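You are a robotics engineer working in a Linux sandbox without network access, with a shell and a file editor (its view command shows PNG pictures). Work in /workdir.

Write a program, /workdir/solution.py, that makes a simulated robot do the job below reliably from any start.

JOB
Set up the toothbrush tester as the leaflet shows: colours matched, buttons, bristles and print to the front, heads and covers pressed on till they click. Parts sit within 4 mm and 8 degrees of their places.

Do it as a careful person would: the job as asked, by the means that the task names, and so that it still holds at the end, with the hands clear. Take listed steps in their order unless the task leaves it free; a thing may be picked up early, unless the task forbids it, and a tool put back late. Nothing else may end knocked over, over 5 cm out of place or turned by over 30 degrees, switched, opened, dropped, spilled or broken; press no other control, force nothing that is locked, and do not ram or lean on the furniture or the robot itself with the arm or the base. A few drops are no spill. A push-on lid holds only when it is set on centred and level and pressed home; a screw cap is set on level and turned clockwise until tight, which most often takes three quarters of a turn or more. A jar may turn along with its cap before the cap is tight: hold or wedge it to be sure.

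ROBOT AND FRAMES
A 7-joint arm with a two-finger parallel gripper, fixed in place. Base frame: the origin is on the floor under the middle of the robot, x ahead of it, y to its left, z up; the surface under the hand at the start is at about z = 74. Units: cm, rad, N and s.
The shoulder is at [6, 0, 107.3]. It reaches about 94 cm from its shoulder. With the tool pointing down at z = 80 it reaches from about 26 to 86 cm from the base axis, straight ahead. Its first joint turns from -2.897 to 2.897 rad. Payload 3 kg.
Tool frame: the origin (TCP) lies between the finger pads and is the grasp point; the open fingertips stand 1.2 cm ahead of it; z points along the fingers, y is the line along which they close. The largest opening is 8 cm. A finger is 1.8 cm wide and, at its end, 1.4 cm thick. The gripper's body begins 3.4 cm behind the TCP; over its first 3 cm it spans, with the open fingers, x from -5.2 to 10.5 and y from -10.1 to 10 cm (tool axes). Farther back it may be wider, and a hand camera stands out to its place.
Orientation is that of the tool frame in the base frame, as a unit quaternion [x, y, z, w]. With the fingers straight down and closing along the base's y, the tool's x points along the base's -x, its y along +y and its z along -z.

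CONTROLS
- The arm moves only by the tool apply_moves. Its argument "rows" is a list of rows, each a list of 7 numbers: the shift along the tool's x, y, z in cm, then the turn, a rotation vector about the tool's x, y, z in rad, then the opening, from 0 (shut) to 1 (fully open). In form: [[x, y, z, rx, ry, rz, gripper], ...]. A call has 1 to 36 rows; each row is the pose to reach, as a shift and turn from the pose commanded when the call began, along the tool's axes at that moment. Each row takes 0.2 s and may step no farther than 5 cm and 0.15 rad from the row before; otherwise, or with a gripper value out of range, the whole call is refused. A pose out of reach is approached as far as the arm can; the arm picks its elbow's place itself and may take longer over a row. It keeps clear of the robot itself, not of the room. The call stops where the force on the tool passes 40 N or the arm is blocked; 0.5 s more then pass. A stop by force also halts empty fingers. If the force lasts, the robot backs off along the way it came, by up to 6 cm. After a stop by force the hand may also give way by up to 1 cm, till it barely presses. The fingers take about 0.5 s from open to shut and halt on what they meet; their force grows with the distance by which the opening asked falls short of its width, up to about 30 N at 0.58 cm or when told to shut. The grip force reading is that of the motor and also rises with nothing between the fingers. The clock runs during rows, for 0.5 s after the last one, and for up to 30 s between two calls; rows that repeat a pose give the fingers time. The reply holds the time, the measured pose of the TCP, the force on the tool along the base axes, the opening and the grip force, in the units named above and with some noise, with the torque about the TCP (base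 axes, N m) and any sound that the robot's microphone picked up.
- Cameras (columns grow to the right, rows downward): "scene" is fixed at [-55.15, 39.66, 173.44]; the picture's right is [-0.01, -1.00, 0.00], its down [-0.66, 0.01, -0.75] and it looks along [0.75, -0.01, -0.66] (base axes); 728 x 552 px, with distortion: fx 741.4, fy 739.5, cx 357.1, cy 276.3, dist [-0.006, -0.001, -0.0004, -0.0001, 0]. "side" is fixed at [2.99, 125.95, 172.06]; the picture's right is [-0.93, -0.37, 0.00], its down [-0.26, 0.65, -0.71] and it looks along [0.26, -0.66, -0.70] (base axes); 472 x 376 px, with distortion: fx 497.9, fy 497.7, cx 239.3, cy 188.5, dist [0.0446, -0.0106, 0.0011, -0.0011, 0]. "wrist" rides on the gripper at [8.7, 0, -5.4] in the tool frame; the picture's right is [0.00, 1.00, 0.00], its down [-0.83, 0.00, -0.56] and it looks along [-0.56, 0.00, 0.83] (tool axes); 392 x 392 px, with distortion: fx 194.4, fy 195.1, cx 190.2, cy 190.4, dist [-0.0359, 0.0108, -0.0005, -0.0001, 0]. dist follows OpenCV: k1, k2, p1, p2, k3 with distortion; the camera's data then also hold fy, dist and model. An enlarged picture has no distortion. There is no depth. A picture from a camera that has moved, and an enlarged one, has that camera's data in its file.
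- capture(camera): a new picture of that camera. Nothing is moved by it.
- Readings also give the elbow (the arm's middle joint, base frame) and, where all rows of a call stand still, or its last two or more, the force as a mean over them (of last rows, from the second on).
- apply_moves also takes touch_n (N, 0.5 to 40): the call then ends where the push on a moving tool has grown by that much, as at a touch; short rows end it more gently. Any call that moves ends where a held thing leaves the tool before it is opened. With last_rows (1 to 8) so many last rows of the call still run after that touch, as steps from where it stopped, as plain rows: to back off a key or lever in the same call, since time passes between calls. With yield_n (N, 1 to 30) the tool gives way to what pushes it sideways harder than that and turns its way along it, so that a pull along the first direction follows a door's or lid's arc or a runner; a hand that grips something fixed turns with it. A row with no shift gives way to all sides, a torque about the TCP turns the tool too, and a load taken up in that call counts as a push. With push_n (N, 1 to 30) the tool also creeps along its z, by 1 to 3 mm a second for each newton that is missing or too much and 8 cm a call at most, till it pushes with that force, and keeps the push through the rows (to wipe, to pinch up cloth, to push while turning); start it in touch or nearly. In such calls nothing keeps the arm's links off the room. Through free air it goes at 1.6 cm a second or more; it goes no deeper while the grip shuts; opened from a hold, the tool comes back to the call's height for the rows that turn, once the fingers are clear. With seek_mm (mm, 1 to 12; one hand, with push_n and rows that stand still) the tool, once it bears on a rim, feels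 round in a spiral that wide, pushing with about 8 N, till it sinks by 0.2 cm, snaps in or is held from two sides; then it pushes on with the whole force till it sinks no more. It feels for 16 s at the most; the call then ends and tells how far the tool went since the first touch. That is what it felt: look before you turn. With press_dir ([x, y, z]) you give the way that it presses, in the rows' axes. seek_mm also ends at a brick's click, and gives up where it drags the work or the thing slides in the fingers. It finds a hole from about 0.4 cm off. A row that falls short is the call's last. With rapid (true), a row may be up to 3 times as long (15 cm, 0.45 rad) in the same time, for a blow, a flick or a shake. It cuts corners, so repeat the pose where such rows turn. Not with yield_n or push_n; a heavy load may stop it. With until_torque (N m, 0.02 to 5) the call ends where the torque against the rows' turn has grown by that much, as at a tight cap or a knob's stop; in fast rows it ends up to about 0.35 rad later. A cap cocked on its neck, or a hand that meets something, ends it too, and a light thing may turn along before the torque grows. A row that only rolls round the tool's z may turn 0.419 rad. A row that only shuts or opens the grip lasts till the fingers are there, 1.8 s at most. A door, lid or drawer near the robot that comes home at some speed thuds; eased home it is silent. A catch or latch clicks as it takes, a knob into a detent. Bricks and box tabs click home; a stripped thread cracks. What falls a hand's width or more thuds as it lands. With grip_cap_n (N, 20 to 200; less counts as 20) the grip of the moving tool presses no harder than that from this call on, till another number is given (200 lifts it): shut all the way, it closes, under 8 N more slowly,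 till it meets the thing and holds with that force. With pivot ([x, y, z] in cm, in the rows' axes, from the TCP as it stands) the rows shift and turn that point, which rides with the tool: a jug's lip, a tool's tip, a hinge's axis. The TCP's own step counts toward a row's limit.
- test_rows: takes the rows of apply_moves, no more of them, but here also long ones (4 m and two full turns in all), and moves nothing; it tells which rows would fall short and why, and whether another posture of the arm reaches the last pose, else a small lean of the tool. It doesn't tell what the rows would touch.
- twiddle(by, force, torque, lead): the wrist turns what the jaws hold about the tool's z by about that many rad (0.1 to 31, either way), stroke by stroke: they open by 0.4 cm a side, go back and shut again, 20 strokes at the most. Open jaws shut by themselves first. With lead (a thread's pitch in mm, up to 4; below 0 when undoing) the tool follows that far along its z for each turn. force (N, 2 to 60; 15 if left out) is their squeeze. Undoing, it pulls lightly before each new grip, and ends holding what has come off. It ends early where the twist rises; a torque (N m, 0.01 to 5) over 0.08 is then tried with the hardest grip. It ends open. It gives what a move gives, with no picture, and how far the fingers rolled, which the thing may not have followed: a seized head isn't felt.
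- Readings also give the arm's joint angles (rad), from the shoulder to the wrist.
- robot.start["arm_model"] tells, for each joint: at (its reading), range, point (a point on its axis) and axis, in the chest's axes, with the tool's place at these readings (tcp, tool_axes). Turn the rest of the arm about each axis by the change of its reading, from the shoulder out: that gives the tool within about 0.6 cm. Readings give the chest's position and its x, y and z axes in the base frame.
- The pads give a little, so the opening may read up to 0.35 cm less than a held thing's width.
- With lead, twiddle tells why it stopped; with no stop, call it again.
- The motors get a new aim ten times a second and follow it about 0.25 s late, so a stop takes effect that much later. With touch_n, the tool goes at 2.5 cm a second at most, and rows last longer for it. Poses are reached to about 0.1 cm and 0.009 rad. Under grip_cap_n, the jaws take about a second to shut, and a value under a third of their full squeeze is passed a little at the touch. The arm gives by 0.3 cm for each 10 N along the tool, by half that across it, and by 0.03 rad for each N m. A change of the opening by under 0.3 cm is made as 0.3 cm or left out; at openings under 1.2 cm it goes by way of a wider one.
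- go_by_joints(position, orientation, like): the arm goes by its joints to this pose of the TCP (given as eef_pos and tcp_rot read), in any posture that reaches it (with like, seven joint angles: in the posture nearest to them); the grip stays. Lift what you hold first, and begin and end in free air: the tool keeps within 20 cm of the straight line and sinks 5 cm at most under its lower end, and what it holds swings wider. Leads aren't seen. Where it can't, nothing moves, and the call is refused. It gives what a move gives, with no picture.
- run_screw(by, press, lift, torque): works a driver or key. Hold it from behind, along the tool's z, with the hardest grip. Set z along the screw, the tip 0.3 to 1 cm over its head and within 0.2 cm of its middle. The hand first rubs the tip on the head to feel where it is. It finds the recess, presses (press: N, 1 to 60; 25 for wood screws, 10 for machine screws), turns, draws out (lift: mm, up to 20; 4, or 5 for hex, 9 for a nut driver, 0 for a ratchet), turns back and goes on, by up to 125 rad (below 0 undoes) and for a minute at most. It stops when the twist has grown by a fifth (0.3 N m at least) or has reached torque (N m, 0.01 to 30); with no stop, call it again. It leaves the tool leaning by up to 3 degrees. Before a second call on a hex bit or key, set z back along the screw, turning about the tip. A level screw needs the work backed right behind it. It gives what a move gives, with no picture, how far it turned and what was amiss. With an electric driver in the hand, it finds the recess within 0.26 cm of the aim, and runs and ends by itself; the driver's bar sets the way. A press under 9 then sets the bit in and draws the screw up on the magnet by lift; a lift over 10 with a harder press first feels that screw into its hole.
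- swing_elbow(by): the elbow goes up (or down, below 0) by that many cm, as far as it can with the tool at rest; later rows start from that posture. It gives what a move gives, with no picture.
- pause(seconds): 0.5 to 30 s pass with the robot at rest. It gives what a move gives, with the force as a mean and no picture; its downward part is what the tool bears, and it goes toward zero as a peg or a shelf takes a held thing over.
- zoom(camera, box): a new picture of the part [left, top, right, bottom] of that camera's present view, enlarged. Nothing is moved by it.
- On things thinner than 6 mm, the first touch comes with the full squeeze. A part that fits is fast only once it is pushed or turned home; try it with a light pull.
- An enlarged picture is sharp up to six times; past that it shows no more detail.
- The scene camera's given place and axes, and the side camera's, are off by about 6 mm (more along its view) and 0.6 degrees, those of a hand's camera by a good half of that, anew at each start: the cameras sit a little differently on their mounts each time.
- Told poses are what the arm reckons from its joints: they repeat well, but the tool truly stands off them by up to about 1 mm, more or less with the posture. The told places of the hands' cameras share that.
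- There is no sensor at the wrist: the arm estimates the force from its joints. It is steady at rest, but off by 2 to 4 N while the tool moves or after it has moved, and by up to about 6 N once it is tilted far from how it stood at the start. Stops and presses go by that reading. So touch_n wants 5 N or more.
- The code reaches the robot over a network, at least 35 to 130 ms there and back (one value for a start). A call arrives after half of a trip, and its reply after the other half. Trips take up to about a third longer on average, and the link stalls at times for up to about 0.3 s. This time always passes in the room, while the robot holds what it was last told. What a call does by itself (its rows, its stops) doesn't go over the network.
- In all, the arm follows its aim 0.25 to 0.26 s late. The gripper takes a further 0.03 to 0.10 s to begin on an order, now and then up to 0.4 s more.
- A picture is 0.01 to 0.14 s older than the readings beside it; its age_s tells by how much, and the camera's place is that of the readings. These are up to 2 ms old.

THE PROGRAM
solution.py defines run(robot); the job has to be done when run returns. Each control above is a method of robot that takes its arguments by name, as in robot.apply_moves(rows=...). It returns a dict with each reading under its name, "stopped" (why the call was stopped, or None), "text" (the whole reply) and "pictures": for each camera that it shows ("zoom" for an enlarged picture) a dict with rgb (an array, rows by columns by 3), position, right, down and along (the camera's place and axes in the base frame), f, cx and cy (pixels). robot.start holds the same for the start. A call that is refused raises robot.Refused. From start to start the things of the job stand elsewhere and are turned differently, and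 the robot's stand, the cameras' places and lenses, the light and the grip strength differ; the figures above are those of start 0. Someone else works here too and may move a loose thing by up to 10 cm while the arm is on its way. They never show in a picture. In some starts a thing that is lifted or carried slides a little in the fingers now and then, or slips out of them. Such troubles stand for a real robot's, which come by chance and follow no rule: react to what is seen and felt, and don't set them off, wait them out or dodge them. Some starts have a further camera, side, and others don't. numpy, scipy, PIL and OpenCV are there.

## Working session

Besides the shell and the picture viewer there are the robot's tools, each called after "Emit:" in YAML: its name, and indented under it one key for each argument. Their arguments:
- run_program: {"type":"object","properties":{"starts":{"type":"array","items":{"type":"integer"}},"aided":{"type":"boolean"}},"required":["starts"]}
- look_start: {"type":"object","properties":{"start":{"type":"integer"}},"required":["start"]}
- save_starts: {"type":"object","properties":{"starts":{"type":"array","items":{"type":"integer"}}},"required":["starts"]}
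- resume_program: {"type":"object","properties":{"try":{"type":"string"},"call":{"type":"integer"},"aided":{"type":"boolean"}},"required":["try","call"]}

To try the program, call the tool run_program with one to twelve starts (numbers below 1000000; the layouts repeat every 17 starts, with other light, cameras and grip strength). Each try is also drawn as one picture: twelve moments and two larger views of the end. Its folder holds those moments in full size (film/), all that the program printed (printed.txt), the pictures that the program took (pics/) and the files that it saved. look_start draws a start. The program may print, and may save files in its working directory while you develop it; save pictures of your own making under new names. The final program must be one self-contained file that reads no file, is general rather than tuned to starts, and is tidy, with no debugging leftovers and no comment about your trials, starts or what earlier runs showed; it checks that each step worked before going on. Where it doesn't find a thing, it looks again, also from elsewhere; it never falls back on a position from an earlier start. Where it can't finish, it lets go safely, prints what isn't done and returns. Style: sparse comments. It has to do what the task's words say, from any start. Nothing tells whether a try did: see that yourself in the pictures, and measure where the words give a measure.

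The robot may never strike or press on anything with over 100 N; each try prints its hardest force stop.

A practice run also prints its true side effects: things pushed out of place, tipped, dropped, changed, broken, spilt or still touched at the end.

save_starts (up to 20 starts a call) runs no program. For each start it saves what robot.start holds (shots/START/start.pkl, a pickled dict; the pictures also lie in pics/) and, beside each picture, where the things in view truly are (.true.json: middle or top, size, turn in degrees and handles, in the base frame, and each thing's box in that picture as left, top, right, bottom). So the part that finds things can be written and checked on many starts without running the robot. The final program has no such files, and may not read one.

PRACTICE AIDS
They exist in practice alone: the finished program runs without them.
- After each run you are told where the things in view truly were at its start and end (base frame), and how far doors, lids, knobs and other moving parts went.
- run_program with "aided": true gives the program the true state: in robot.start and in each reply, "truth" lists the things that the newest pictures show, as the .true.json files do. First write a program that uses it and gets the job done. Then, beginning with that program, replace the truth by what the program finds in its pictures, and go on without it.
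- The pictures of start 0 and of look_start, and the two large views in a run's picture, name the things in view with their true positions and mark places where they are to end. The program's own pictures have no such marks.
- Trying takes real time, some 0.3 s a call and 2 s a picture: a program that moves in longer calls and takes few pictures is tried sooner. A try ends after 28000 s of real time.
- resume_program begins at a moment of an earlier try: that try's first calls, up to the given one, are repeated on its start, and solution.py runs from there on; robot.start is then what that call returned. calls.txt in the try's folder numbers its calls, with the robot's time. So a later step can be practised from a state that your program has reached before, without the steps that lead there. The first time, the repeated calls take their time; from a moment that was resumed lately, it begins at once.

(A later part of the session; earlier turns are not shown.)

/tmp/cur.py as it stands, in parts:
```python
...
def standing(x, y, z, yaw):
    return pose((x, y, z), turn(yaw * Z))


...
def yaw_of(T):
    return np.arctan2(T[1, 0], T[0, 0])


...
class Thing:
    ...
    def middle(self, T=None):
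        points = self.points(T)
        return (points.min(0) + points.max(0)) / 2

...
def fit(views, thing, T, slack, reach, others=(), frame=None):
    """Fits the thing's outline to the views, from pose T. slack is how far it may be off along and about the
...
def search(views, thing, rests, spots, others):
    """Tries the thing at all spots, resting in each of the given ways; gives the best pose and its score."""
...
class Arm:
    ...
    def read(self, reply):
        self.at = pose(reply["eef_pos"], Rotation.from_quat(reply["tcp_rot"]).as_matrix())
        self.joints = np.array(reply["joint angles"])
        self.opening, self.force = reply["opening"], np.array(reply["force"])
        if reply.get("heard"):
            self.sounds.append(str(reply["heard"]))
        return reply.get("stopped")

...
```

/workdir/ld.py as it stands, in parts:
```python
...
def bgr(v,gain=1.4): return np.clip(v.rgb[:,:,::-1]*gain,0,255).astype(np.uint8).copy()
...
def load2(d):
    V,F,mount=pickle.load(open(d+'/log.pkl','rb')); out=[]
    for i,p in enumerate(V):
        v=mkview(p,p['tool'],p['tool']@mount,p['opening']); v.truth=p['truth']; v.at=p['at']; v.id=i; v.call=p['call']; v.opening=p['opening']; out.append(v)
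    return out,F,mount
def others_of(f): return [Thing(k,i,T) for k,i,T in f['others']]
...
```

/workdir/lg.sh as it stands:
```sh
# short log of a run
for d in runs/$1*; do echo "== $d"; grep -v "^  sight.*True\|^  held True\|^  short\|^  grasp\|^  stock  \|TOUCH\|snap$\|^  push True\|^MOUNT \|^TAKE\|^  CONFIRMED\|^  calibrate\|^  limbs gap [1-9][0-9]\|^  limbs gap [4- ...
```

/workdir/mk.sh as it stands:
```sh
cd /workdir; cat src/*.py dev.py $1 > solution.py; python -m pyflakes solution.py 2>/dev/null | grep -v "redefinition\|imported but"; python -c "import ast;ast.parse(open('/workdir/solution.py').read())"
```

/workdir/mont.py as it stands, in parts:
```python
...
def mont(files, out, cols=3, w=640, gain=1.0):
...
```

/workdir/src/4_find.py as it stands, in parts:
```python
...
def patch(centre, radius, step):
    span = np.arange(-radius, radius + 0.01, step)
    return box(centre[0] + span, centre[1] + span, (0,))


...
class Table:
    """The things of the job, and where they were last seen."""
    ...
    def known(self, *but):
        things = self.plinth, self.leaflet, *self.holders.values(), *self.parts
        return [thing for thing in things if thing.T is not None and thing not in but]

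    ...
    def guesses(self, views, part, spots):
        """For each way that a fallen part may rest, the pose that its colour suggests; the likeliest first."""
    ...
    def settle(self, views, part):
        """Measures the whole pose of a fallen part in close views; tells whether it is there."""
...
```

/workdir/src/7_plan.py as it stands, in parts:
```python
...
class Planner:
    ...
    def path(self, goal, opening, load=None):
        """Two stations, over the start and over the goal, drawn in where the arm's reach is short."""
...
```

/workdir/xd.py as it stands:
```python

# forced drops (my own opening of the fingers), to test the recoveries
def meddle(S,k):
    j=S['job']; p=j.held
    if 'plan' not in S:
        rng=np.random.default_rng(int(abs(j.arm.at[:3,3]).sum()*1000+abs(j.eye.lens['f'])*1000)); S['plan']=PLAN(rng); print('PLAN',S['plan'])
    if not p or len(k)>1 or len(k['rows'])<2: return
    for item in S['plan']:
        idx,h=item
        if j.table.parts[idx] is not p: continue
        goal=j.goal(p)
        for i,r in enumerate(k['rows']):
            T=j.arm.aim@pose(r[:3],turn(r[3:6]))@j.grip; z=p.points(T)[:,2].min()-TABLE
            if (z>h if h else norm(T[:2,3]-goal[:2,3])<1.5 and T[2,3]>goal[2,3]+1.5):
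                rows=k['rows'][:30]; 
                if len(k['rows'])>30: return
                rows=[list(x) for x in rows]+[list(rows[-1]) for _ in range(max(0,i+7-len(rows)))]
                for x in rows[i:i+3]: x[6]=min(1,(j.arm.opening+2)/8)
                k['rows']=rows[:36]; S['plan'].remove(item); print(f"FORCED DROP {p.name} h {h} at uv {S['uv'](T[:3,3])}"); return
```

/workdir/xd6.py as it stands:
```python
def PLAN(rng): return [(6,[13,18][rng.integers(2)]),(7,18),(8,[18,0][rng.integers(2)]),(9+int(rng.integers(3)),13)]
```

```bash
cd /workdir && sh mk.sh "xd.py xd6.py"
```

```text
(no output)
```

Emit:
run_program:
  starts: [340,341,349,352,353,354]
  aided: true

```text
start 340: the program ran to its end; ended at 1365 s after 749 calls; force stops 0; side effects: none; picture: runs/038_start340/film.png
truly, at the start (base frame, cm): brush cradle middle [19.9, 72.7, 75.6], turned 100.0 degrees; teal toothbrush handle middle [16.9, 53.7, 82.0], turned -41.0 degrees; brush cradle middle [27.2, 28.5, 75.6], turned -135.0 degrees; pink toothbrush handle middle [21.6, 49.6, 82.0], turned -41.0 degrees; brush cradle middle [14.1, 39.4, 75.6], turned -120.0 degrees; black toothbrush handle middle [12.2, 57.8, 82.0], turned -41.0 degrees; back card middle [68.6, 30.7, 81.4], turned -39.0 degrees; teal brush head middle [58.0, 12.2, 78.7], turned -44.0 degrees; teal head cover middle [49.8, 9.8, 75.0], turned 73.0 degrees; pink brush head middle [50.0, 19.8, 78.7], turned -44.0 degrees; pink head cover middle [62.7, 8.3, 75.0], turned -60.0 degrees; black brush head middle [54.0, 16.0, 78.7], turned -44.0 degrees; black head cover middle [36.6, 16.0, 75.0], turned -72.0 degrees; head holder middle [54.1, 16.1, 75.3], turned -44.0 degrees; poster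 holder middle [68.6, 30.7, 75.3], turned -39.0 degrees; tester plinth middle [40.0, 40.0, 75.5], turned -45.0 degrees
truly, at the end (base frame, cm): brush cradle middle [39.1, 39.1, 77.9], turned 135.0 degrees; teal toothbrush handle middle [33.6, 44.7, 85.9], turned -45.0 degrees; brush cradle middle [33.6, 44.7, 77.9], turned -45.0 degrees; pink toothbrush handle middle [39.1, 39.2, 85.9], turned -45.0 degrees; brush cradle middle [44.7, 33.6, 77.9], turned 135.0 degrees; black toothbrush handle middle [44.6, 33.6, 85.9], turned -44.0 degrees; back card middle [43.4, 43.4, 82.2], turned -45.0 degrees; teal brush head middle [33.5, 44.6, 95.0], turned -45.0 degrees; teal head cover middle [33.4, 44.5, 97.6], turned 45.0 degrees; pink brush head middle [39.1, 39.1, 95.0], turned -44.0 degrees; pink head cover middle [38.9, 38.9, 97.6], turned 46.0 degrees; black brush head middle [44.6, 33.5, 95.0], turned -43.0 degrees; black head cover middle [44.4, 33.4, 97.6], turned -43.0 degrees; head holder middle [54.1, 16.1, 75.3], turned -44.0 degrees; poster holder middle [68.6, 30.7, 75.3], turned -39.0 degrees

start 341: the program ran to its end; ended at 1496 s after 835 calls; force stops 0; side effects: none; picture: runs/038_start341/film.png
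truly, at the start (base frame, cm): brush cradle middle [26.0, 39.2, 75.6], turned 178.0 degrees; teal toothbrush handle middle [25.7, 72.6, 82.0], turned -65.0 degrees; brush cradle middle [32.7, 31.5, 75.6], turned -11.0 degrees; pink toothbrush handle middle [28.3, 67.0, 82.0], turned -65.0 degrees; brush cradle middle [5.8, 75.8, 75.6], turned 61.0 degrees; black toothbrush handle middle [23.0, 78.2, 82.0], turned -65.0 degrees; back card middle [64.8, 40.4, 81.4], turned -42.0 degrees; teal brush head middle [55.1, 22.0, 78.7], turned -56.0 degrees; teal head cover middle [47.9, 19.5, 75.0], turned -46.0 degrees; pink brush head middle [49.0, 31.2, 78.7], turned -56.0 degrees; pink head cover middle [45.7, 14.4, 75.0], turned -27.0 degrees; black brush head middle [52.1, 26.6, 78.7], turned -56.0 degrees; black head cover middle [41.2, 22.1, 75.0], turned -47.0 degrees; tester plinth middle [40.0, 47.0, 75.5], turned -45.0 degrees; handle holder middle [25.7, 72.6, 75.7], turned -65.0 degrees; head holder middle [52.1, 26.7, 75.3], turned -56.0 degrees
truly, at the end (base frame, cm): brush cradle middle [33.6, 51.7, 77.9], turned 135.0 degrees; teal toothbrush handle middle [33.5, 51.7, 85.9], turned -45.0 degrees; brush cradle middle [39.1, 46.2, 77.9], turned -45.0 degrees; pink toothbrush handle middle [39.1, 46.2, 85.9], turned -45.0 degrees; brush cradle middle [44.6, 40.7, 77.9], turned -45.0 degrees; black toothbrush handle middle [44.6, 40.7, 85.9], turned -46.0 degrees; back card middle [43.4, 50.4, 82.2], turned -45.0 degrees; teal brush head middle [33.4, 51.7, 95.0], turned -45.0 degrees; teal head cover middle [33.3, 51.5, 97.6], turned -45.0 degrees; pink brush head middle [39.0, 46.2, 95.0], turned -45.0 degrees; pink head cover middle [38.9, 46.0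, 97.6], turned 44.0 degrees; black brush head middle [44.6, 40.6, 95.0], turned -46.0 degrees; black head cover middle [44.4, 40.4, 97.6], turned -45.0 degrees; head holder middle [52.1, 26.7, 75.3], turned -56.0 degrees; poster holder middle [64.8, 40.4, 75.3], turned -42.0 degrees

start 349: the program ran to its end; ended at 2056 s after 1023 calls; force stops 0; side effects: none; picture: runs/038_start349/film.png
truly, at the start (base frame, cm): brush cradle middle [58.2, 2.1, 75.6], turned -127.0 degrees; teal toothbrush handle middle [52.7, -15.4, 82.0], turned -119.0 degrees; brush cradle middle [36.6, -14.7, 75.6], turned 108.0 degrees; pink toothbrush handle middle [49.7, -20.9, 82.0], turned -119.0 degrees; brush cradle middle [64.8, -29.3, 75.6], turned 52.0 degrees; black toothbrush handle middle [55.7, -10.0, 82.0], turned -119.0 degrees; back card middle [31.5, -63.3, 81.4], turned -137.0 degrees; teal brush head middle [15.5, -61.4, 78.7], turned -126.0 degrees; teal head cover middle [18.0, -36.9, 75.0], turned -104.0 degrees; pink brush head middle [22.0, -52.5, 78.7], turned -126.0 degrees; pink head cover middle [15.4, -47.5, 75.0], turned 25.0 degrees; black brush head middle [18.7, -57.0, 78.7], turned -126.0 degrees; black head cover middle [18.6, -28.4, 75.0], turned -13.0 degrees; handle holder middle [52.7, -15.4, 75.7], turned -119.0 degrees; tester plinth middle [36.4, -36.4, 75.5], turned -135.0 degrees
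truly, at the end (base frame, cm): brush cradle middle [30.1, -41.1, 77.9], turned 45.0 degrees; teal toothbrush handle middle [41.1, -30.1, 85.9], turned -135.0 degrees; brush cradle middle [35.5, -35.6, 77.9], turned 45.0 degrees; pink toothbrush handle middle [35.5, -35.6, 85.9], turned -135.0 degrees; brush cradle middle [41.1, -30.1, 77.9], turned 45.0 degrees; black toothbrush handle middle [30.1, -41.1, 85.9], turned -135.0 degrees; back card middle [39.5, -39.5, 82.2], turned -135.0 degrees; teal brush head middle [41.0, -30.0, 95.0], turned -135.0 degrees; teal head cover middle [40.9, -29.9, 97.6], turned -135.0 degrees; pink brush head middle [35.8, -26.3, 74.7], turned 32.0 degrees; pink head cover middle [15.4, -47.5, 75.0], turned 25.0 degrees; black brush head middle [30.0, -41.1, 95.0], turned -134.0 degrees; black head cover middle [29.9, -40.9, 97.6], turned 46.0 degrees; head holder middle [18.8, -57.0, 75.3], turned -126.0 degrees

start 352: the program ran to its end; ended at 1660 s after 890 calls; force stops 0; side effects: none; picture: runs/038_start352/film.png
truly, at the start (base frame, cm): brush cradle middle [8.6, 60.2, 75.6], turned -11.0 degrees; teal toothbrush handle middle [24.9, 52.3, 82.0], turned -34.0 degrees; brush cradle middle [22.6, 41.5, 75.6], turned -147.0 degrees; pink toothbrush handle middle [30.0, 48.9, 82.0], turned -34.0 degrees; brush cradle middle [33.7, 22.7, 75.6], turned 13.0 degrees; black toothbrush handle middle [19.7, 55.8, 82.0], turned -34.0 degrees; back card middle [72.0, 18.5, 81.4], turned -33.0 degrees; teal brush head middle [64.4, 7.9, 78.7], turned -56.0 degrees; teal head cover middle [53.4, 5.5, 75.0], turned -33.0 degrees; pink brush head middle [58.3, 17.0, 78.7], turned -56.0 degrees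; pink head cover middle [45.2, 10.1, 75.0], turned -9.0 degrees; black brush head middle [61.4, 12.4, 78.7], turned -56.0 degrees; black head cover middle [52.4, 22.3, 75.0], turned -22.0 degrees; handle holder middle [24.9, 52.3, 75.7], turned -34.0 degrees; tester plinth middle [43.5, 36.4, 75.5], turned -45.0 degrees; leaflet middle [57.6, 63.1, 87.3], turned -63.0 degrees
truly, at the end (base frame, cm): brush cradle middle [48.2, 30.1, 77.9], turned -45.0 degrees; teal toothbrush handle middle [37.1, 41.0, 85.9], turned -45.0 degrees; brush cradle middle [37.1, 41.1, 77.9], turned -45.0 degrees; pink toothbrush handle middle [42.7, 35.6, 85.9], turned -45.0 degrees; brush cradle middle [42.7, 35.6, 77.9], turned -45.0 degrees; black toothbrush handle middle [48.2, 30.1, 85.9], turned -45.0 degrees; back card middle [46.6, 39.5, 82.2], turned -45.0 degrees; teal brush head middle [37.1, 41.0, 95.0], turned -45.0 degrees; teal head cover middle [36.9, 40.8, 97.6], turned -135.0 degrees; pink brush head middle [42.6, 35.5, 95.0], turned -45.0 degrees; pink head cover middle [42.5, 35.4, 97.6], turned 44.0 degrees; black brush head middle [48.1, 30.0, 95.0], turned -46.0 degrees; black head cover middle [48.0, 29.9, 97.6], turned 134.0 degrees; head holder middle [61.5, 12.6, 75.3], turned -56.0 degrees; poster holder middle [72.0, 18.5, 75.3], turned -33.0 degrees

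start 353: the program ran to its end; ended at 2138 s after 1118 calls; force stops 0; side effects: none; picture: runs/038_start353/film.png
truly, at the start (base frame, cm): brush cradle middle [18.6, 55.4, 75.6], turned -180.0 degrees; teal toothbrush handle middle [41.3, 63.8, 82.0], turned -45.0 degrees; brush cradle middle [18.2, 65.6, 75.6], turned -47.0 degrees; pink toothbrush handle middle [45.7, 59.4, 82.0], turned -45.0 degrees; brush cradle middle [56.9, 53.8, 75.6], turned -109.0 degrees; black toothbrush handle middle [36.9, 68.2, 82.0], turned -45.0 degrees; back card middle [81.7, 27.2, 81.4], turned -73.0 degrees; teal brush head middle [72.4, 16.8, 78.7], turned -49.0 degrees; teal head cover middle [54.0, 12.2, 75.0], turned -79.0 degrees; pink brush head middle [65.1, 25.0, 78.7], turned -49.0 degrees; pink head cover middle [64.2, 2.7, 75.0], turned -16.0 degrees; black brush head middle [68.7, 20.9, 78.7], turned -49.0 degrees; black head cover middle [56.2, 24.3, 75.0], turned -25.0 degrees
truly, at the end (base frame, cm): brush cradle middle [58.8, 33.6, 77.9], turned 135.0 degrees; teal toothbrush handle middle [47.7, 44.6, 85.9], turned -45.0 degrees; brush cradle middle [53.3, 39.1, 77.9], turned 135.0 degrees; pink toothbrush handle middle [53.3, 39.1, 85.9], turned -45.0 degrees; brush cradle middle [47.7, 44.7, 77.9], turned -45.0 degrees; black toothbrush handle middle [58.8, 33.6, 85.9], turned -45.0 degrees; back card middle [57.5, 43.3, 82.2], turned -45.0 degrees; teal brush head middle [47.7, 44.6, 95.0], turned -45.0 degrees; teal head cover middle [47.5, 44.4, 97.6], turned -44.0 degrees; pink brush head middle [53.2, 39.0, 95.0], turned -45.0 degrees; pink head cover middle [53.1, 38.9, 97.6], turned -134.0 degrees; black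 brush head middle [58.7, 33.6, 95.0], turned -45.0 degrees; black head cover middle [58.6, 33.4, 97.6], turned -46.0 degrees; head holder middle [68.8, 21.0, 75.3], turned -49.0 degrees; poster holder middle [79.1, 26.5, 75.3], turned -73.0 degrees

start 354: the program ran to its end; ended at 2682 s after 1542 calls; force stops 0; side effects: tb pink cover on the floor; picture: runs/038_start354/film.png
truly, at the start (base frame, cm): brush cradle middle [38.2, -11.8, 75.6], turned -19.0 degrees; teal toothbrush handle middle [48.2, -26.5, 82.0], turned -171.0 degrees; brush cradle middle [40.2, -50.4, 75.6], turned -151.0 degrees; pink toothbrush handle middle [42.1, -27.4, 82.0], turned -171.0 degrees; brush cradle middle [48.3, -45.6, 75.6], turned -121.0 degrees; black toothbrush handle middle [54.3, -25.5, 82.0], turned -171.0 degrees; back card middle [16.1, -66.5, 81.4], turned -126.0 degrees; teal brush head middle [1.8, -60.2, 78.7], turned -150.0 degrees; teal head cover middle [-0.2, -51.4, 75.0], turned -169.0 degrees; pink brush head middle [11.3, -54.8, 78.7], turned -150.0 degrees; pink head cover middle [-1.3, -67.2, 75.0], turned -145.0 degrees; black brush head middle [6.6, -57.5, 78.7], turned -150.0 degrees; black head cover middle [10.3, -37.7, 75.0], turned -126.0 degrees; head holder middle [6.6, -57.6, 75.3], turned -150.0 degrees; poster holder middle [16.1, -66.5, 75.3], turned -126.0 degrees; tester plinth middle [29.4, -43.5, 75.5], turned -135.0 degrees
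truly, at the end (base frame, cm): brush cradle middle [23.0, -48.2, 77.9], turned -135.0 degrees; teal toothbrush handle middle [34.1, -37.1, 85.9], turned -135.0 degrees; brush cradle middle [28.5, -42.7, 77.9], turned 45.0 degrees; pink toothbrush handle middle [28.5, -42.7, 85.9], turned -135.0 degrees; brush cradle middle [34.1, -37.1, 77.9], turned -135.0 degrees; black toothbrush handle middle [23.0, -48.2, 85.9], turned -135.0 degrees; back card middle [32.8, -46.9, 82.2], turned -135.0 degrees; teal brush head middle [34.0, -37.0, 95.0], turned -135.0 degrees; teal head cover middle [33.9, -36.9, 97.6], turned 135.0 degrees; pink brush head middle [28.4, -42.6, 95.0], turned -135.0 degrees; pink head cover middle [-32.3, -18.6, 0.9], turned -173.0 degrees; black brush head middle [23.0, -48.1, 95.0], turned -135.0 degrees; black head cover middle [22.8, -48.0, 97.6], turned -45.0 degrees; head holder middle [6.6, -57.6, 75.3], turned -150.0 degrees; poster holder middle [16.1, -66.5, 75.3], turned -126.0 degrees; tester plinth middle [29.4, -43.5, 75.5], turned -135.0 degrees
```

```bash
cd /workdir; sh lg.sh 038_start349 190 60 | grep -v "^  stock"
```

```text
== runs/038_start349
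PLAN [(6, 18), (7, 18), (8, 0), (10, 13)]
the fingers did not get round the cradle
SURVEY call 72
   [100] {} uv [ -6.3 -14.9  10.1] F [-0.6, -1.2, -1.3] op 0.0 in row 3: the held thing left the tool 
the cradle slipped out
SURVEY call 100
FORCED DROP teal head h 18 at uv [ -7.6 -10.   19.7]
   [258] {} uv [ -7.7 -10.   26.4] F [-1.0, 0.6, -0.3] op 0.0  thud
the teal head slipped out
SURVEY call 259
FORCED DROP pink head h 18 at uv [ 0.3 -9.  19.9]
   [329] {} uv [  0.1 -10.2  26.4] F [-0.1, -0.5, -0.3] op 0.0  thud
the pink head slipped out
SURVEY call 330
  examined err [-0.03  0.03 -0.02] yaw 33.4 tilt 91.1/91 up [-1.   -0.01 -0.02] uv [-6.8 -7.6  0.7] share 0.81 v98
FREE pink head call 359 t 620.7
the pink head is hemmed in
SURVEY call 359
  examined err [-0.03  0.04 -0.02] yaw 19.6 tilt 91.0/91 up [-1.   -0.01 -0.02] uv [-6.8 -7.6  0.7] share 0.79 v106
FREE pink head call 387 t 688.2
the pink head is hemmed in
SURVEY call 387
  examined err [-0.03  0.05 -0.02] yaw 42.8 tilt 90.9/91 up [-1.   -0.02 -0.02] uv [-6.8 -7.6  0.7] share 0.82 v114
FREE pink head call 415 t 755.2
the pink head is hemmed in
SURVEY call 415
  examined err [-0.03  0.04 -0.02] yaw 49.2 tilt 91.1/91 up [-1.   -0.02 -0.02] uv [-6.8 -7.6  0.7] share 0.81 v122
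FREE pink head call 443 t 822.2
the pink head is hemmed in
SURVEY call 443
  examined err [-0.02  0.05 -0.02] yaw 50.8 tilt 91.0/91 up [-1.   -0.02 -0.02] uv [-6.8 -7.6  0.7] share 0.80 v130
FREE pink head call 473 t 891.5
the pink head is hemmed in
SURVEY call 473
  examined err [-0.03  0.03 -0.02] yaw 31.4 tilt 91.0/91 up [-1.   -0.01 -0.02] uv [-6.8 -7.6  0.7] share 0.80 v138
FREE pink head call 502 t 959.8
the pink head is hemmed in
SURVEY call 502
  examined err [-0.04  0.03 -0.02] yaw 36.3 tilt 90.9/91 up [-1.   -0.01 -0.02] uv [-6.8 -7.6  0.7] share 0.80 v146
FREE pink head call 531 t 1026.7
the pink head is hemmed in
SURVEY call 531
  examined err [-0.03  0.03 -0.02] yaw 29.5 tilt 91.0/91 up [-1.   -0.01 -0.02] uv [-6.8 -7.6  0.7] share 0.80 v154
FREE pink head call 559 t 1093.4
the pink head is hemmed in
SURVEY call 559
  examined err [-0.02  0.02 -0.02] yaw 9.5 tilt 91.0/91 up [-1.   -0.   -0.02] uv [-6.8 -7.6  0.7] share 0.80 v162
FREE pink head call 587 t 1158.0
the pink head is hemmed in
SURVEY call 587
  examined err [-0.02  0.03 -0.02] yaw 41.6 tilt 91.0/91 up [-1.   -0.02 -0.02] uv [-6.8 -7.6  0.7] share 0.82 v170
```

```bash
cd /workdir && sh lg.sh 038_start354 170 110 | grep -v "^  stock" | head -80; for s in 340 341 352 353; do echo $s $(grep -c "slipped out" runs/038_start$s/out.txt) $(grep -c "^DRAG" runs/038_start$s/out.txt) $(grep -c "^SET_DOWN.*head" runs/038_start$s/out.txt); done
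```

```text
== runs/038_start354
PLAN [(6, 18), (7, 18), (8, 0), (10, 13)]
  sight cradle False err [-2.35 -5.55 -0.  ] yaw -0.2 tilt 0.0/0 share 0.18 v30
the cradle is not where it seemed to be
SURVEY call 102
   [129] {} uv [-35.  -18.8   5.1] F [-1.0, 0.0, -2.8] op 0.0 in row 5: the held thing left the tool 
the cradle slipped out
SURVEY call 129
the cradle is not where it seemed to be
SURVEY call 160
  examined err [0.13 0.07 0.45] yaw 2.3 tilt 110.8/0 up [ 0.93  0.01 -0.35] uv [-34.7 -19.4   2.3] share 0.60 v55
FREE cradle call 189 t 328.1
DRAG cradle call 189 t 328.1
the cradle is not where it seemed to be
SURVEY call 205
the cradle is not where it seemed to be
SURVEY call 236
the cradle is not where it seemed to be
SURVEY call 265
the cradle is not where it seemed to be
SURVEY call 294
the cradle is not where it seemed to be
SURVEY call 324
the cradle is not where it seemed to be
SURVEY call 355
the cradle is not where it seemed to be
SURVEY call 401
the cradle is not where it seemed to be
SURVEY call 449
the cradle was not found
SURVEY call 486
FORCED DROP teal head h 18 at uv [ -7.8 -10.1  19.7]
   [613] {} uv [ -7.8 -10.1  26.4] F [-0.6, -1.3, -0.5] op 0.0  thud
the teal head slipped out
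SURVEY call 613
FORCED DROP pink head h 18 at uv [ -0.1 -10.1  19.7]
   [685] {} uv [ -0.  -10.1  26.5] F [-0.9, 0.1, 0.9] op 0.0  thud
the pink head slipped out
SURVEY call 685
FORCED DROP black head h 0 at uv [ 7.8 -1.1 21.5]
the black head slipped out
SURVEY call 760
  examined err [-0.01  0.08 -0.02] yaw -71.4 tilt 90.9/91 up [-1.    0.05 -0.02] uv [  3.8 -14.2   0.8] share 0.98 v215
SET_DOWN black head call 797 t 1383.3
  examined err [-0.04  0.06 -0.01] yaw -71.6 tilt 90.7/91 up [-1.    0.04 -0.01] uv [-36.  -12.    0.8] share 0.99 v221
SET_DOWN black head call 822 t 1437.2
FORCED DROP pink cover h 13 at uv [ -0.  -12.5  15.7]
   [914] {} uv [  0.  -12.4  28.2] F [-1.3, -0.9, 2.9] op 0.0  thud
the pink cover slipped out
SURVEY call 914
  examined err [ 0.04 -0.02  0.06] yaw -0.3 tilt 89.7/90 up [-0.    1.    0.01] uv [ -2.7 -13.3   1. ] share 0.87 v251
SET_DOWN pink cover call 953 t 1689.7
  examined err [-0.05  0.06  0.05] yaw 0.1 tilt 89.8/90 up [0. 1. 0.] uv [-35.2 -11.7   1. ] share 0.98 v257
SET_DOWN pink cover call 976 t 1738.1
   [1009] {} uv [  0.  -10.4  28.6] F [-1.4, 0.0, 0.9] op 0.0 in row 10: the held thing left the tool thud
the pink cover slipped out
SURVEY call 1009
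   !! pink head cover [9.3, -23.4, 76.1] 135.0 -> [-32.3, -18.6, 1.0] -173.0 tilt 92 uv [ 26.  -61.2 -73. ]
   [1010] {} uv [  0.  -10.4  31.7] F [-1.8, -1.4, 0.6] op 0.0  thud, thud
the pink cover was not found
SURVEY call 1043
the pink cover was not found
SURVEY call 1080
the pink cover was not found
SURVEY call 1119
the pink cover was not found
SURVEY call 1157
the pink cover was not found
SURVEY call 1193
the pink cover was not found
SURVEY call 1233
the pink cover was not found
SURVEY call 1269
the pink cover was not found
SURVEY call 1308
the pink cover was not found
SURVEY call 1343
the pink cover was not found
SURVEY call 1379
340 5 1 2
341 7 2 5
352 4 2 5
353 9 2 3
```

```bash
cd /workdir && cat > /tmp/sl.py <<'E'
import glob,re
for f in sorted(glob.glob('/workdir/runs/0[23]*/out.txt')):
    L=open(f).read().split('\n')
    for i,l in enumerate(L):
        m=re.match(r'the (.*) slipped out',l)
        if not m or 'cover' not in l and 'cradle' not in l: continue
        forced=any('FORCED' in x for x in L[max(0,i-4):i])
        pos=[re.search(r'uv (\[.*?\])',x).group(1) for x in L[max(0,i-3):i] if x.startswith('   [') and 'uv' in x]
        land=None
        for x in L[i:i+25]:
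            if 'not found' in x: land='NOT FOUND'; break
            if x.startswith('  examined'): land=re.search(r'up (\[.*?\]) uv (\[.*?\])',x); land=land and land.group(2)+' up%.1f'%float(land.group(1)[1:-1].split()[-1]); break
            if 'CONFIRMED' in x: land='on top'; break
        print(f.split('/')[-2],m.group(1),'F' if forced else 'NAT',pos[-1:] ,land)
E
python /tmp/sl.py | grep cover
```

```text
022_start170 teal cover NAT [] None
022_start170 teal cover NAT [] NOT FOUND
022_start171 black cover NAT [] NOT FOUND
022_start175 teal cover NAT [] None
022_start185 black cover NAT [] NOT FOUND
022_start185 black cover NAT [] None
023_start201 teal cover F ['[-7.9 -1.6 30.3]'] [ -5.2 -14.9   1.1] up1.0
023_start201 pink cover F ['[-0.  -1.4 30.3]'] [ -4.8 -15.8   1. ] up0.0
023_start201 black cover F ['[ 7.7 -1.5 30.6]'] [  9.8 -13.8   1. ] up-0.0
023_start202 teal cover F ['[-7.8 -1.5 30.3]'] [ -6.7 -21.3   0.8] up-0.0
023_start202 pink cover NAT ['[ 29.1 -10.4   6.3]'] [ 39.4 -12.    1.1] up-1.0
023_start202 pink cover F ['[ 0.1 -2.2 30.1]'] [15.  -4.5  1.1] up0.0
023_start204 teal cover F ['[-7.8 -1.6 30.6]'] NOT FOUND
023_start204 pink cover F ['[ 0.  -1.4 30.4]'] NOT FOUND
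023_start205 teal cover F ['[-7.8 -1.3 30.5]'] [ -7.8 -15.6   1. ] up-0.0
023_start205 pink cover F ['[ 0.  -1.4 30.5]'] NOT FOUND
023_start205 black cover F ['[ 7.8 -1.4 30.5]'] NOT FOUND
023_start207 teal cover F ['[-7.8 -1.6 30.5]'] [-11.5 -11.1   1. ] up-0.0
023_start207 pink cover F ['[ 0.  -1.5 30.6]'] [  4.2 -11.    1.1] up1.0
023_start207 black cover F ['[ 7.8 -1.6 30.5]'] NOT FOUND
023_start210 teal cover F ['[-7.8 -1.4 30.2]'] [-8.4 -9.1  1. ] up0.0
023_start210 teal cover NAT ['[-19.   -2.6  35.6]'] NOT FOUND
023_start210 pink cover F ['[ 0.  -1.5 30.4]'] [  0.9 -13.6   1. ] up-1.0
023_start210 black cover F ['[ 7.8 -1.4 30.5]'] [ -0.  -17.9   1. ] up1.0
023_start213 teal cover F ['[-7.8 -1.5 30.3]'] [ -7.8 -12.4   1.1] up-0.0
023_start213 pink cover F ['[-0.1 -1.6 30.5]'] [ 0.1 -5.3  4. ] up-0.0
023_start213 black cover F ['[ 7.7 -1.2 30.5]'] NOT FOUND
023_start215 teal cover F ['[-7.8 -1.4 30.5]'] [-7.8 -8.   1.1] up-1.0
023_start215 pink cover F ['[-0.  -1.4 30.5]'] [ 0.7 -9.4  1. ] up-1.0
023_start215 black cover F ['[ 17.2 -10.4   6.8]'] [17.2  4.4  0.9] up-0.0
025_start239 black cover NAT ['[  7.9 -10.4  28.6]'] [ 7.  -8.   1.1] up-0.0
025_start247 pink cover NAT ['[ 22.6 -10.4   6.8]'] [22.4 -3.   1.1] up-0.0
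025_start247 pink cover NAT ['[ 39.2 -18.4   3.3]'] [ 38.9 -17.8   1.1] up0.0
025_start247 pink cover NAT ['[ 39.4 -18.2   8.2]'] [ 25.1 -14.2   1.1] up0.0
025_start249 black cover NAT ['[17.2 -8.7 22.9]'] [ 14.1 -16.8   1. ] up0.0
027_start256 black cover NAT ['[  7.8 -10.4  28.6]'] [ 8.3 -9.   1.1] up1.0
029_start253 teal cover NAT ['[ 24.3 -14.7   6.2]'] [ 21.9 -15.1   1.1] up0.0
031_start317 black cover NAT ['[  7.8 -10.5   6.4]'] [ 15.7 -12.2   1. ] up-0.0
034_start323 teal cover F ['[ -7.8 -10.6  28.4]'] [ -1.5 -13.9   1. ] up0.0
034_start323 pink cover F [] [ -0.6 -12.9   0.9] up0.0
034_start323 black cover F ['[  7.8 -10.6  28.5]'] [ 7.8 -7.   1. ] up-0.0
034_start324 teal cover F [] [-7.8 -7.5  1. ] up-1.0
034_start324 pink cover F ['[ -0.  -10.6  28.5]'] [-0.3 -9.1  1. ] up0.0
034_start324 black cover F ['[  7.8 -10.6  28.5]'] [ 7.6 -7.7  1.1] up-1.0
034_start324 black cover NAT ['[  7.8 -10.2   6.2]'] [ 5.8 -7.5  1. ] up-0.0
034_start331 teal cover F [] [ 20.6 -21.1   0.9] up-0.0
034_start331 teal cover NAT ['[  2.8 -10.5   6.8]'] [  8.5 -18.9   1. ] up0.0
034_start331 pink cover F ['[  0.1 -10.4  28.6]'] [-0.1 -7.   1. ] up-0.0
034_start331 pink cover NAT ['[-21.2 -11.6   1.3]'] [-25.4  -5.5   1. ] up-0.0
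034_start331 black cover F [] [ 18.7 -12.9   1. ] up1.0
034_start334 teal cover F [] [ 27.2 -11.1   1.1] up1.0
034_start334 pink cover F [] [ 36.6 -14.9   1. ] up0.0
034_start334 black cover F ['[ 17.  -10.5   6.9]'] [19.5  7.1  0.9] up-0.0
034_start335 teal cover F [] [ 28.6 -15.1   1.1] up1.0
034_start335 pink cover F [] [ 21.6 -19.5   1. ] up0.0
034_start335 black cover F ['[ 16.3 -10.5  23.1]'] [18.2  3.3  1.1] up1.0
036_start340 pink cover F ['[ 0.1 -1.5 28.3]'] [-21.6 -13.4   1. ] up-0.0
036_start341 teal cover F ['[-7.8 -1.4 28.5]'] [ -7.4 -11.4   1.1] up1.0
036_start346 black cover F [] [ 8.  -9.1  0.9] up-0.0
036_start347 pink cover NAT ['[  0.  -10.4  18.4]'] NOT FOUND
036_start348 teal cover F [] [ 19.9 -19.    1. ] up1.0
036_start349 black cover F [] [  7.2 -10.2   1.1] up0.0
036_start350 teal cover F [] [18.2 -8.3  1.1] up1.0
036_start351 pink cover F [] [ -0.5 -10.1   1. ] up0.0
037_start340 black cover F ['[  7.9 -10.5  28.6]'] [  7.9 -20.2   1.1] up-0.0
037_start346 black cover F ['[  7.8 -10.5  28.6]'] [ 10.1 -14.4   0.9] up-0.0
037_start347 pink cover NAT ['[  1.6 -10.4   6.3]'] [ 7.5 -7.9  0.9] up0.0
037_start347 pink cover F ['[ -0.1 -10.4  28.2]'] [ -0.2 -10.3   1. ] up1.0
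037_start349 pink cover F ['[  0.  -10.5  28.5]'] [  0.6 -13.6   1.1] up1.0
037_start351 black cover NAT ['[17.1 -6.7 23. ]'] [13.2 10.1  0.9] up-0.0
037_start351 black cover F ['[ 21. -12.  23.]'] [ 7.2 23.7  1. ] up-1.0
038_start340 black cover F ['[  7.8 -10.4  28.5]'] [  7.9 -14.1   1.1] up1.0
038_start341 pink cover F ['[  0.  -10.5  28.5]'] [ -0.4 -10.6   0.9] up0.0
038_start341 pink cover NAT ['[-17.4 -15.8   7.7]'] [-13.1 -14.4   1. ] up1.0
038_start352 teal cover F ['[ -7.7 -10.5  28.6]'] [-6.  -9.7  1. ] up-0.0
038_start353 pink cover F ['[  0.  -10.5  28.2]'] [ 5.4 -9.1  0.9] up0.0
038_start353 pink cover NAT ['[-23.9 -11.5   8. ]'] [-41.6 -17.6   0.9] up0.0
038_start354 pink cover F ['[  0.  -12.4  28.2]'] [ -2.7 -13.3   1. ] up0.0
038_start354 pink cover NAT ['[  0.  -10.4  28.6]'] NOT FOUND
```

```bash
cd /workdir && grep -n "call 129" -A42 runs/038_start354/out.txt | cut -c1-210; cat st.py; cat mont.py
```

```text
40:SURVEY call 129
41-  stock  share 1.00 v44
42-TAKE cradle call 149 t 252.4
43-the cradle is not where it seemed to be
44-SURVEY call 160
45-  stock cradle err [-0.53 -2.16  0.8 ] yaw 13.0 tilt 90.0/0 share 0.98 v52
46-TAKE cradle call 179 t 305.4
47-  examined err [0.13 0.07 0.45] yaw 2.3 tilt 110.8/0 up [ 0.93  0.01 -0.35] uv [-34.7 -19.4   2.3] share 0.60 v55
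48-FREE cradle call 189 t 328.1
49-DRAG cradle call 189 t 328.1
50-the cradle is not where it seemed to be
51-SURVEY call 205
52-  stock cradle err [-0.3  -1.17  0.8 ] yaw -2.0 tilt 90.0/0 share 0.99 v63
53-TAKE cradle call 225 t 416.8
54-the cradle is not where it seemed to be
55-SURVEY call 236
56-  stock cradle err [ 0.87 -1.06  0.8 ] yaw -77.0 tilt 90.0/0 share 0.98 v71
57-TAKE cradle call 254 t 466.2
58-the cradle is not where it seemed to be
59-SURVEY call 265
60-  stock cradle err [-0.54  1.21  0.8 ] yaw 88.0 tilt 90.0/0 share 0.98 v79
61-TAKE cradle call 283 t 515.7
62-the cradle is not where it seemed to be
63-SURVEY call 294
64-  stock cradle err [0.77 1.44 0.8 ] yaw 13.0 tilt 90.0/0 share 0.98 v87
65-TAKE cradle call 313 t 566.6
66-the cradle is not where it seemed to be
67-SURVEY call 324
68-  stock cradle err [ 2.19  0.14 -0.07] yaw -77.0 tilt 154.7/0 share 0.99 v95
69-TAKE cradle call 344 t 618.3
70-the cradle is not where it seemed to be
71-SURVEY call 355
72-  stock cradle None share 0.99 v103
73-  stock cradle err [-2.23 -1.16  0.4 ] yaw -77.0 tilt 90.0/0 share 0.99 v109
74-TAKE cradle call 391 t 698.6
75-the cradle is not where it seemed to be
76-SURVEY call 401
77-  stock cradle None share 0.98 v117
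78-  stock cradle err [-1.03 -2.86  0.  ] yaw -17.0 tilt 0.0/0 share 0.98 v123
79-TAKE cradle call 439 t 780.8
80-the cradle is not where it seemed to be
81-SURVEY call 449
82-  stock cradle None share 0.98 v131
import sys; sys.path.insert(0,'/workdir')
from tp import *
def state(d,which=0,kind='head'):
    V,F,m=load2(d); n=int(d.split('start')[-1])%17; j=Fake(n); t=j.table; del t.bare
    fs=[i for i,f in enumerate(F) if tuple(f['slack'])==(1,1,0.2,0.02,0.02,0.1) and f['kind']==kind]
    f=F[fs[which]]; O=others_of(f)
    for th in [t.plinth,t.leaflet,*t.holders.values(),*t.parts]:
        c=[o for o in O if (o.kind,o.ink)==(th.kind,th.ink)]; th.T=c[0].T if c else None
        if c: O.remove(c[0])
    p=[x for x in t.parts if (x.kind,x.ink)==(f['kind'],f['ink'])][0]; p.T=f['T0']; p.fallen=True
    for x in t.parts[:t.parts.index(p)]: x.done=True
    wide=[v for v in V[:f['views'][0]] if v.f<200][-5:]; t.views=wide; t.find_edge(); t.settle([V[k] for k in f['views']],p)
    j.arm.at=j.arm.aim=V[f['views'][-1]].at; return j,p,V
if __name__=='__main__':
  for d in ('runs/035_start340','runs/035_start341'):
    j,p,V=state(d,1); P=j.planner; iv=inverse(j.plinth.T)
    print(d,'mid',apply(iv,p.middle()),'axis',iv[:3,:3]@p.T[:3,2],'takes',len(P.takes(p)))
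    print([(o.name,apply(iv,o.middle())[:2].round()) for o in j.table.known(p) if norm(o.middle()-p.middle())<25])
    top,ways=P.ways_apart(p); print('top',apply(iv,top),'ways',[iv[:3,:3]@w for w in ways])
    print([int(j.table.bears(p,shifted(p.T,w))) for w in lathe((0,4.5))[::2]], P.way_out(p))
    print('route',j.route(p,P.takes(p)))
import sys, cv2, numpy as np
def mont(files, out, cols=3, w=640, gain=1.0):
    ims=[]
    for f in files:
        im=cv2.imread(f) if isinstance(f,str) else f
        h=int(im.shape[0]*w/im.shape[1])
        im=cv2.resize(im,(w,h),interpolation=cv2.INTER_AREA if im.shape[1]>w else cv2.INTER_CUBIC)
        im=np.clip(im*gain,0,255).astype(np.uint8)
        if isinstance(f,str): cv2.putText(im,f[-32:],(4,14),0,0.45,(0,255,255),1)
        ims.append(im)
    H=max(i.shape[0] for i in ims)
    ims=[np.pad(i,((0,H-i.shape[0]),(0,0),(0,0))) for i in ims]
    while len(ims)%cols: ims.append(np.zeros_like(ims[0]))
    cv2.imwrite(out,np.vstack([np.hstack(ims[i:i+cols]) for i in range(0,len(ims),cols)]))
if __name__=='__main__':
    mont(sys.argv[5:],sys.argv[1],int(sys.argv[2]),int(sys.argv[3]),float(sys.argv[4]))
```

```bash
cd /workdir && cat > /tmp/v1.py <<'E'
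import sys; sys.path.insert(0,'/workdir')
from ld import *
V,F,m=load2('runs/038_start354')
ims=[]
for i in (40,45,46,47,53,54,55,64,65,66):
    im=bgr(V[i],1.2); cv2.putText(im,f'v{i}',(3,12),0,.5,(0,255,0),1); ims.append(im)
mont(ims,'v/a.png',5,380)
print([(k,t['centre'],t['yaw'],t['tilt']) for k,i,t in V[46].truth if k=='cradle'])
E
python /tmp/v1.py
```

```text
[('cradle', [40.5, -5.4, 75.6], -13.0, 0), ('cradle', [28.5, -42.7, 77.9], 45.0, 0), ('cradle', [34.0, -37.1, 77.9], -135.0, 0)]
```

View /workdir/v/a.png

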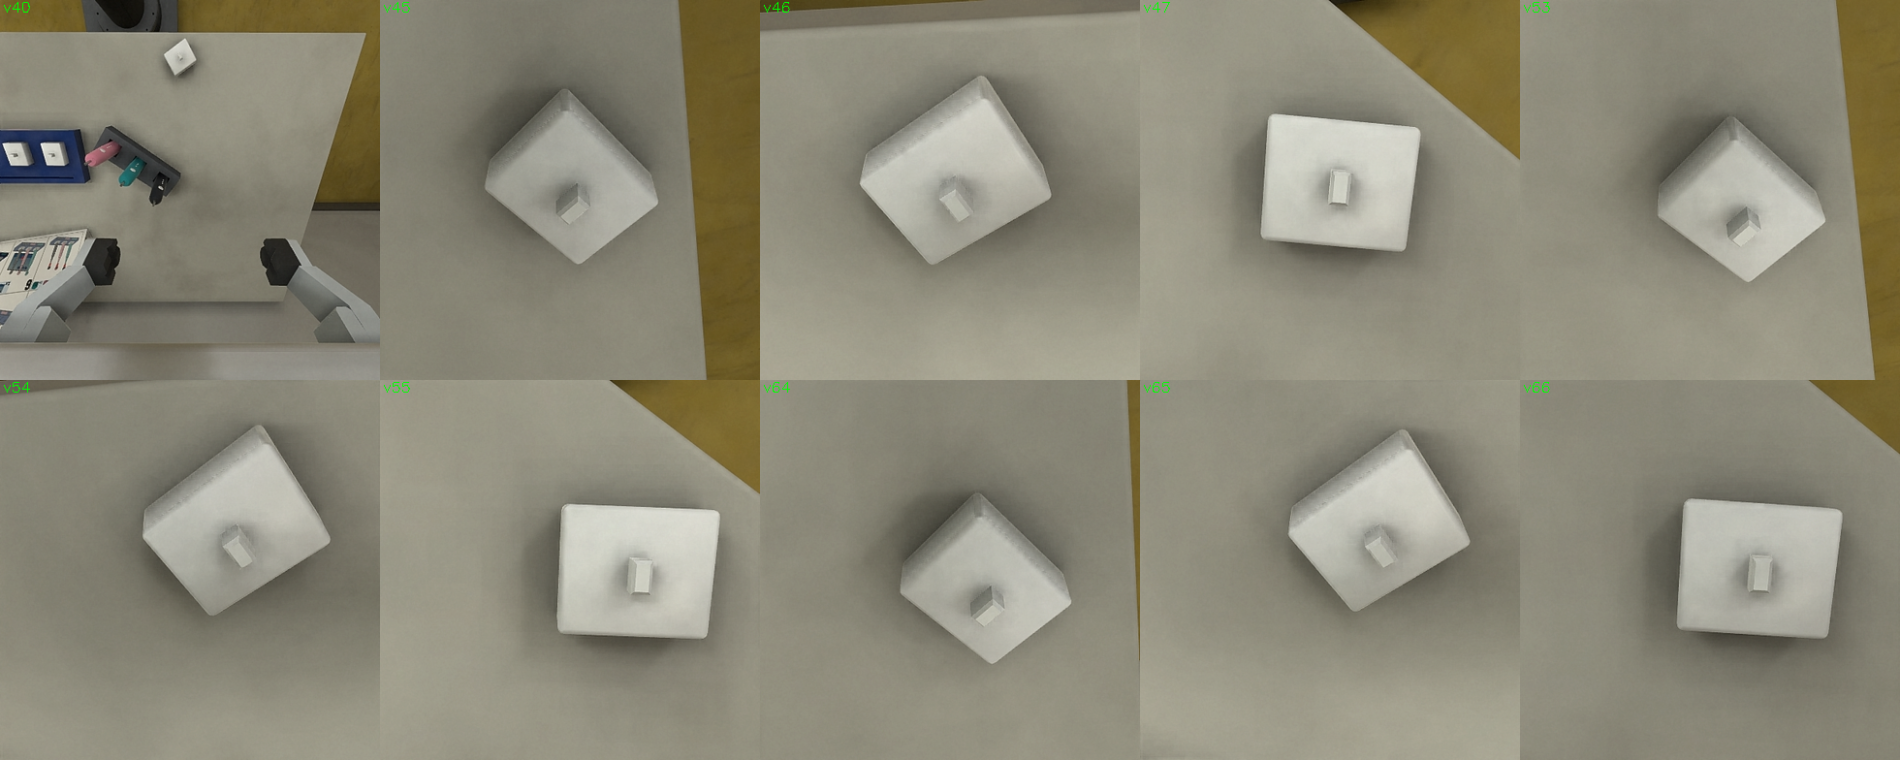

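```bash
cd /workdir && sed -n '/^def search/,/^    return best/p' src/4_find.py; cat > /tmp/s1.py <<'E'
import sys; sys.path.insert(0,'/workdir')
from ld import *
V,F,m=load2('runs/038_start354')
ex=[f for f in F if tuple(f['slack'])==(1,1,0.2,0.02,0.02,0.1) and f['kind']=='cradle']
for f in ex[1:6]:
    t=Table(); O=others_of(f)
    for th in [t.plinth,t.leaflet,*t.holders.values(),*t.parts]:
        c=[o for o in O if (o.kind,o.ink)==(th.kind,th.ink)]; th.T=c[0].T if c else None
        if c: O.remove(c[0])
    p=t.parts[2]; p.T=f['T0']; views=[V[k] for k in f['views']]
    print(f['views'],'T0',p.middle(),p.T[2,:3])
    for T in t.guesses(views,p,patch(p.middle(),3,0.3)): print('   guess',p.middle(T),T[2,:3],np.degrees(yaw_of(T)).round())
    Tt=standing(40.5,-5.4,74,np.radians(-13)); r=fit(views,p,Tt,(1,1,.5,.1,.1,.3),0.9,t.known()); print('   from truth',r.share,r.met,p.middle(r.T),r.T[2,:3])
    print('   settle',t.settle(views,p),p.middle(),p.T[2,:3])
E
python /tmp/s1.py
```

```text
def search(views, thing, rests, spots, others):
    """Tries the thing at all spots, resting in each of the given ways; gives the best pose and its score."""
    known = [(other, piece) for other in others for piece in other.pieces()]
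    alike = [piece for other, piece in known if other.kind == "leaflet" or other.ink == thing.ink
             or (thing.ink == "black" and other.ink == "grey" and other.kind != thing.kind + " holder")]
    inks, rings = [], []
    for view in views:
        ink = ring = np.where(view.draw(alike, grow=3), 0.15, ink_map(view, thing.ink, thing.kind == "cradle"))
        if thing.kind in ("cradle", "cover"):
            ring = np.maximum(ink, (1 - ink_map(view, "table")) * ~view.draw([piece for _, piece in known], grow=3))
        inks.append(np.dstack([ink * ~view.blind, ~view.blind]).astype(np.float32))
        rings.append(np.dstack([ring * ~view.blind, ~view.blind]).astype(np.float32))

    def inked(places, points, images):
        total = 0
        for view, image in zip(views, images):
            pixels = view.project(places[:, None] + points).astype(np.float32)
            total += np.vstack([cv2.remap(image, part, None, cv2.INTER_LINEAR).mean(1)
                                for part in np.array_split(pixels, len(pixels) // 30000 + 1)])
        return total[:, 0] / (total[:, 1] + 0.2 * (min(len(views), 5) - total[:, 1]).clip(0))

    level = probes(thing, rests[0])[0].mean(0) * Z
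    spots = spots[inked(spots, level[None], [cv2.dilate(image, np.ones((13, 13))) for image in inks]) > 0.3]
    for refuted in thing.refuted:
        spots = spots[norm(spots[:, :2] - refuted[:2]) > 1.5]
    best = None, 0.0
    for rest in rests if len(spots) else ():
        inner, outer = probes(thing, rest)
        places = spots - inner.mean(0) * (1, 1, 0)
        score = inked(places, inner, inks) - inked(places, outer, rings)
        if score.max() > best[1]:
            ties = places[(score > score.max() - 0.03) & (norm(places - places[score.argmax()]) < 3)]
            best = shifted(rest, ties.mean(0)), score.max()
    return best
[45, 46, 47] T0 [40.594 -5.579 76.001] [-1.     0.     0.001]
   guess [39.846 -7.59  76.001] [-1.     0.     0.001] -105.0
   guess [38.206 -5.88  76.401] [0.    1.    0.001] -105.0
   from truth 1.0 329 [40.535 -5.331 75.591] [ 0.001 -0.001  1.   ]
   settle False [40.594 -5.579 76.001] [-1.     0.     0.001]
[53, 54, 55] T0 [39.973 -7.557 76.401] [0.    1.    0.001]
   guess [38.761 -5.756 76.401] [0.    1.    0.001] 75.0
   from truth 1.0 328 [40.527 -5.326 75.579] [0.004 0.001 1.   ]
   settle True [40.156 -5.221 76.23 ] [ 0.935  0.015 -0.355]
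[56, 57, 58] T0 [42.256 -5.221 76.23 ] [ 0.935  0.015 -0.355]
   guess [41.355 -7.11  76.001] [-1.     0.     0.001] 75.0
   guess [39.868 -5.822 76.401] [0.    1.    0.001] -105.0
   from truth 0.2411764705882353 82 [40.288 -4.877 75.569] [ 0.004 -0.002  1.   ]
   settle False [42.256 -5.221 76.23 ] [ 0.935  0.015 -0.355]
[64, 65, 66] T0 [41.772 -6.77  76.401] [0.    1.    0.001]
   guess [39.984 -5.721 76.401] [0.    1.    0.001] -105.0
   from truth 0.25663716814159293 87 [40.276 -4.881 75.587] [ 0.004 -0.001  1.   ]
   settle False [41.772 -6.77  76.401] [0.    1.    0.001]
[72, 73, 74] T0 [43.074 -6.458 76.401] [0.    1.    0.001]
   guess [40.163 -5.259 76.001] [-1.     0.     0.001] 165.0
   guess [40.086 -5.859 76.401] [0.    1.    0.001] -105.0
   from truth 0.35260115606936415 122 [41.157 -5.072 75.559] [0.003 0.005 1.   ]
   settle False [43.074 -6.458 76.401] [0.    1.    0.001]
```

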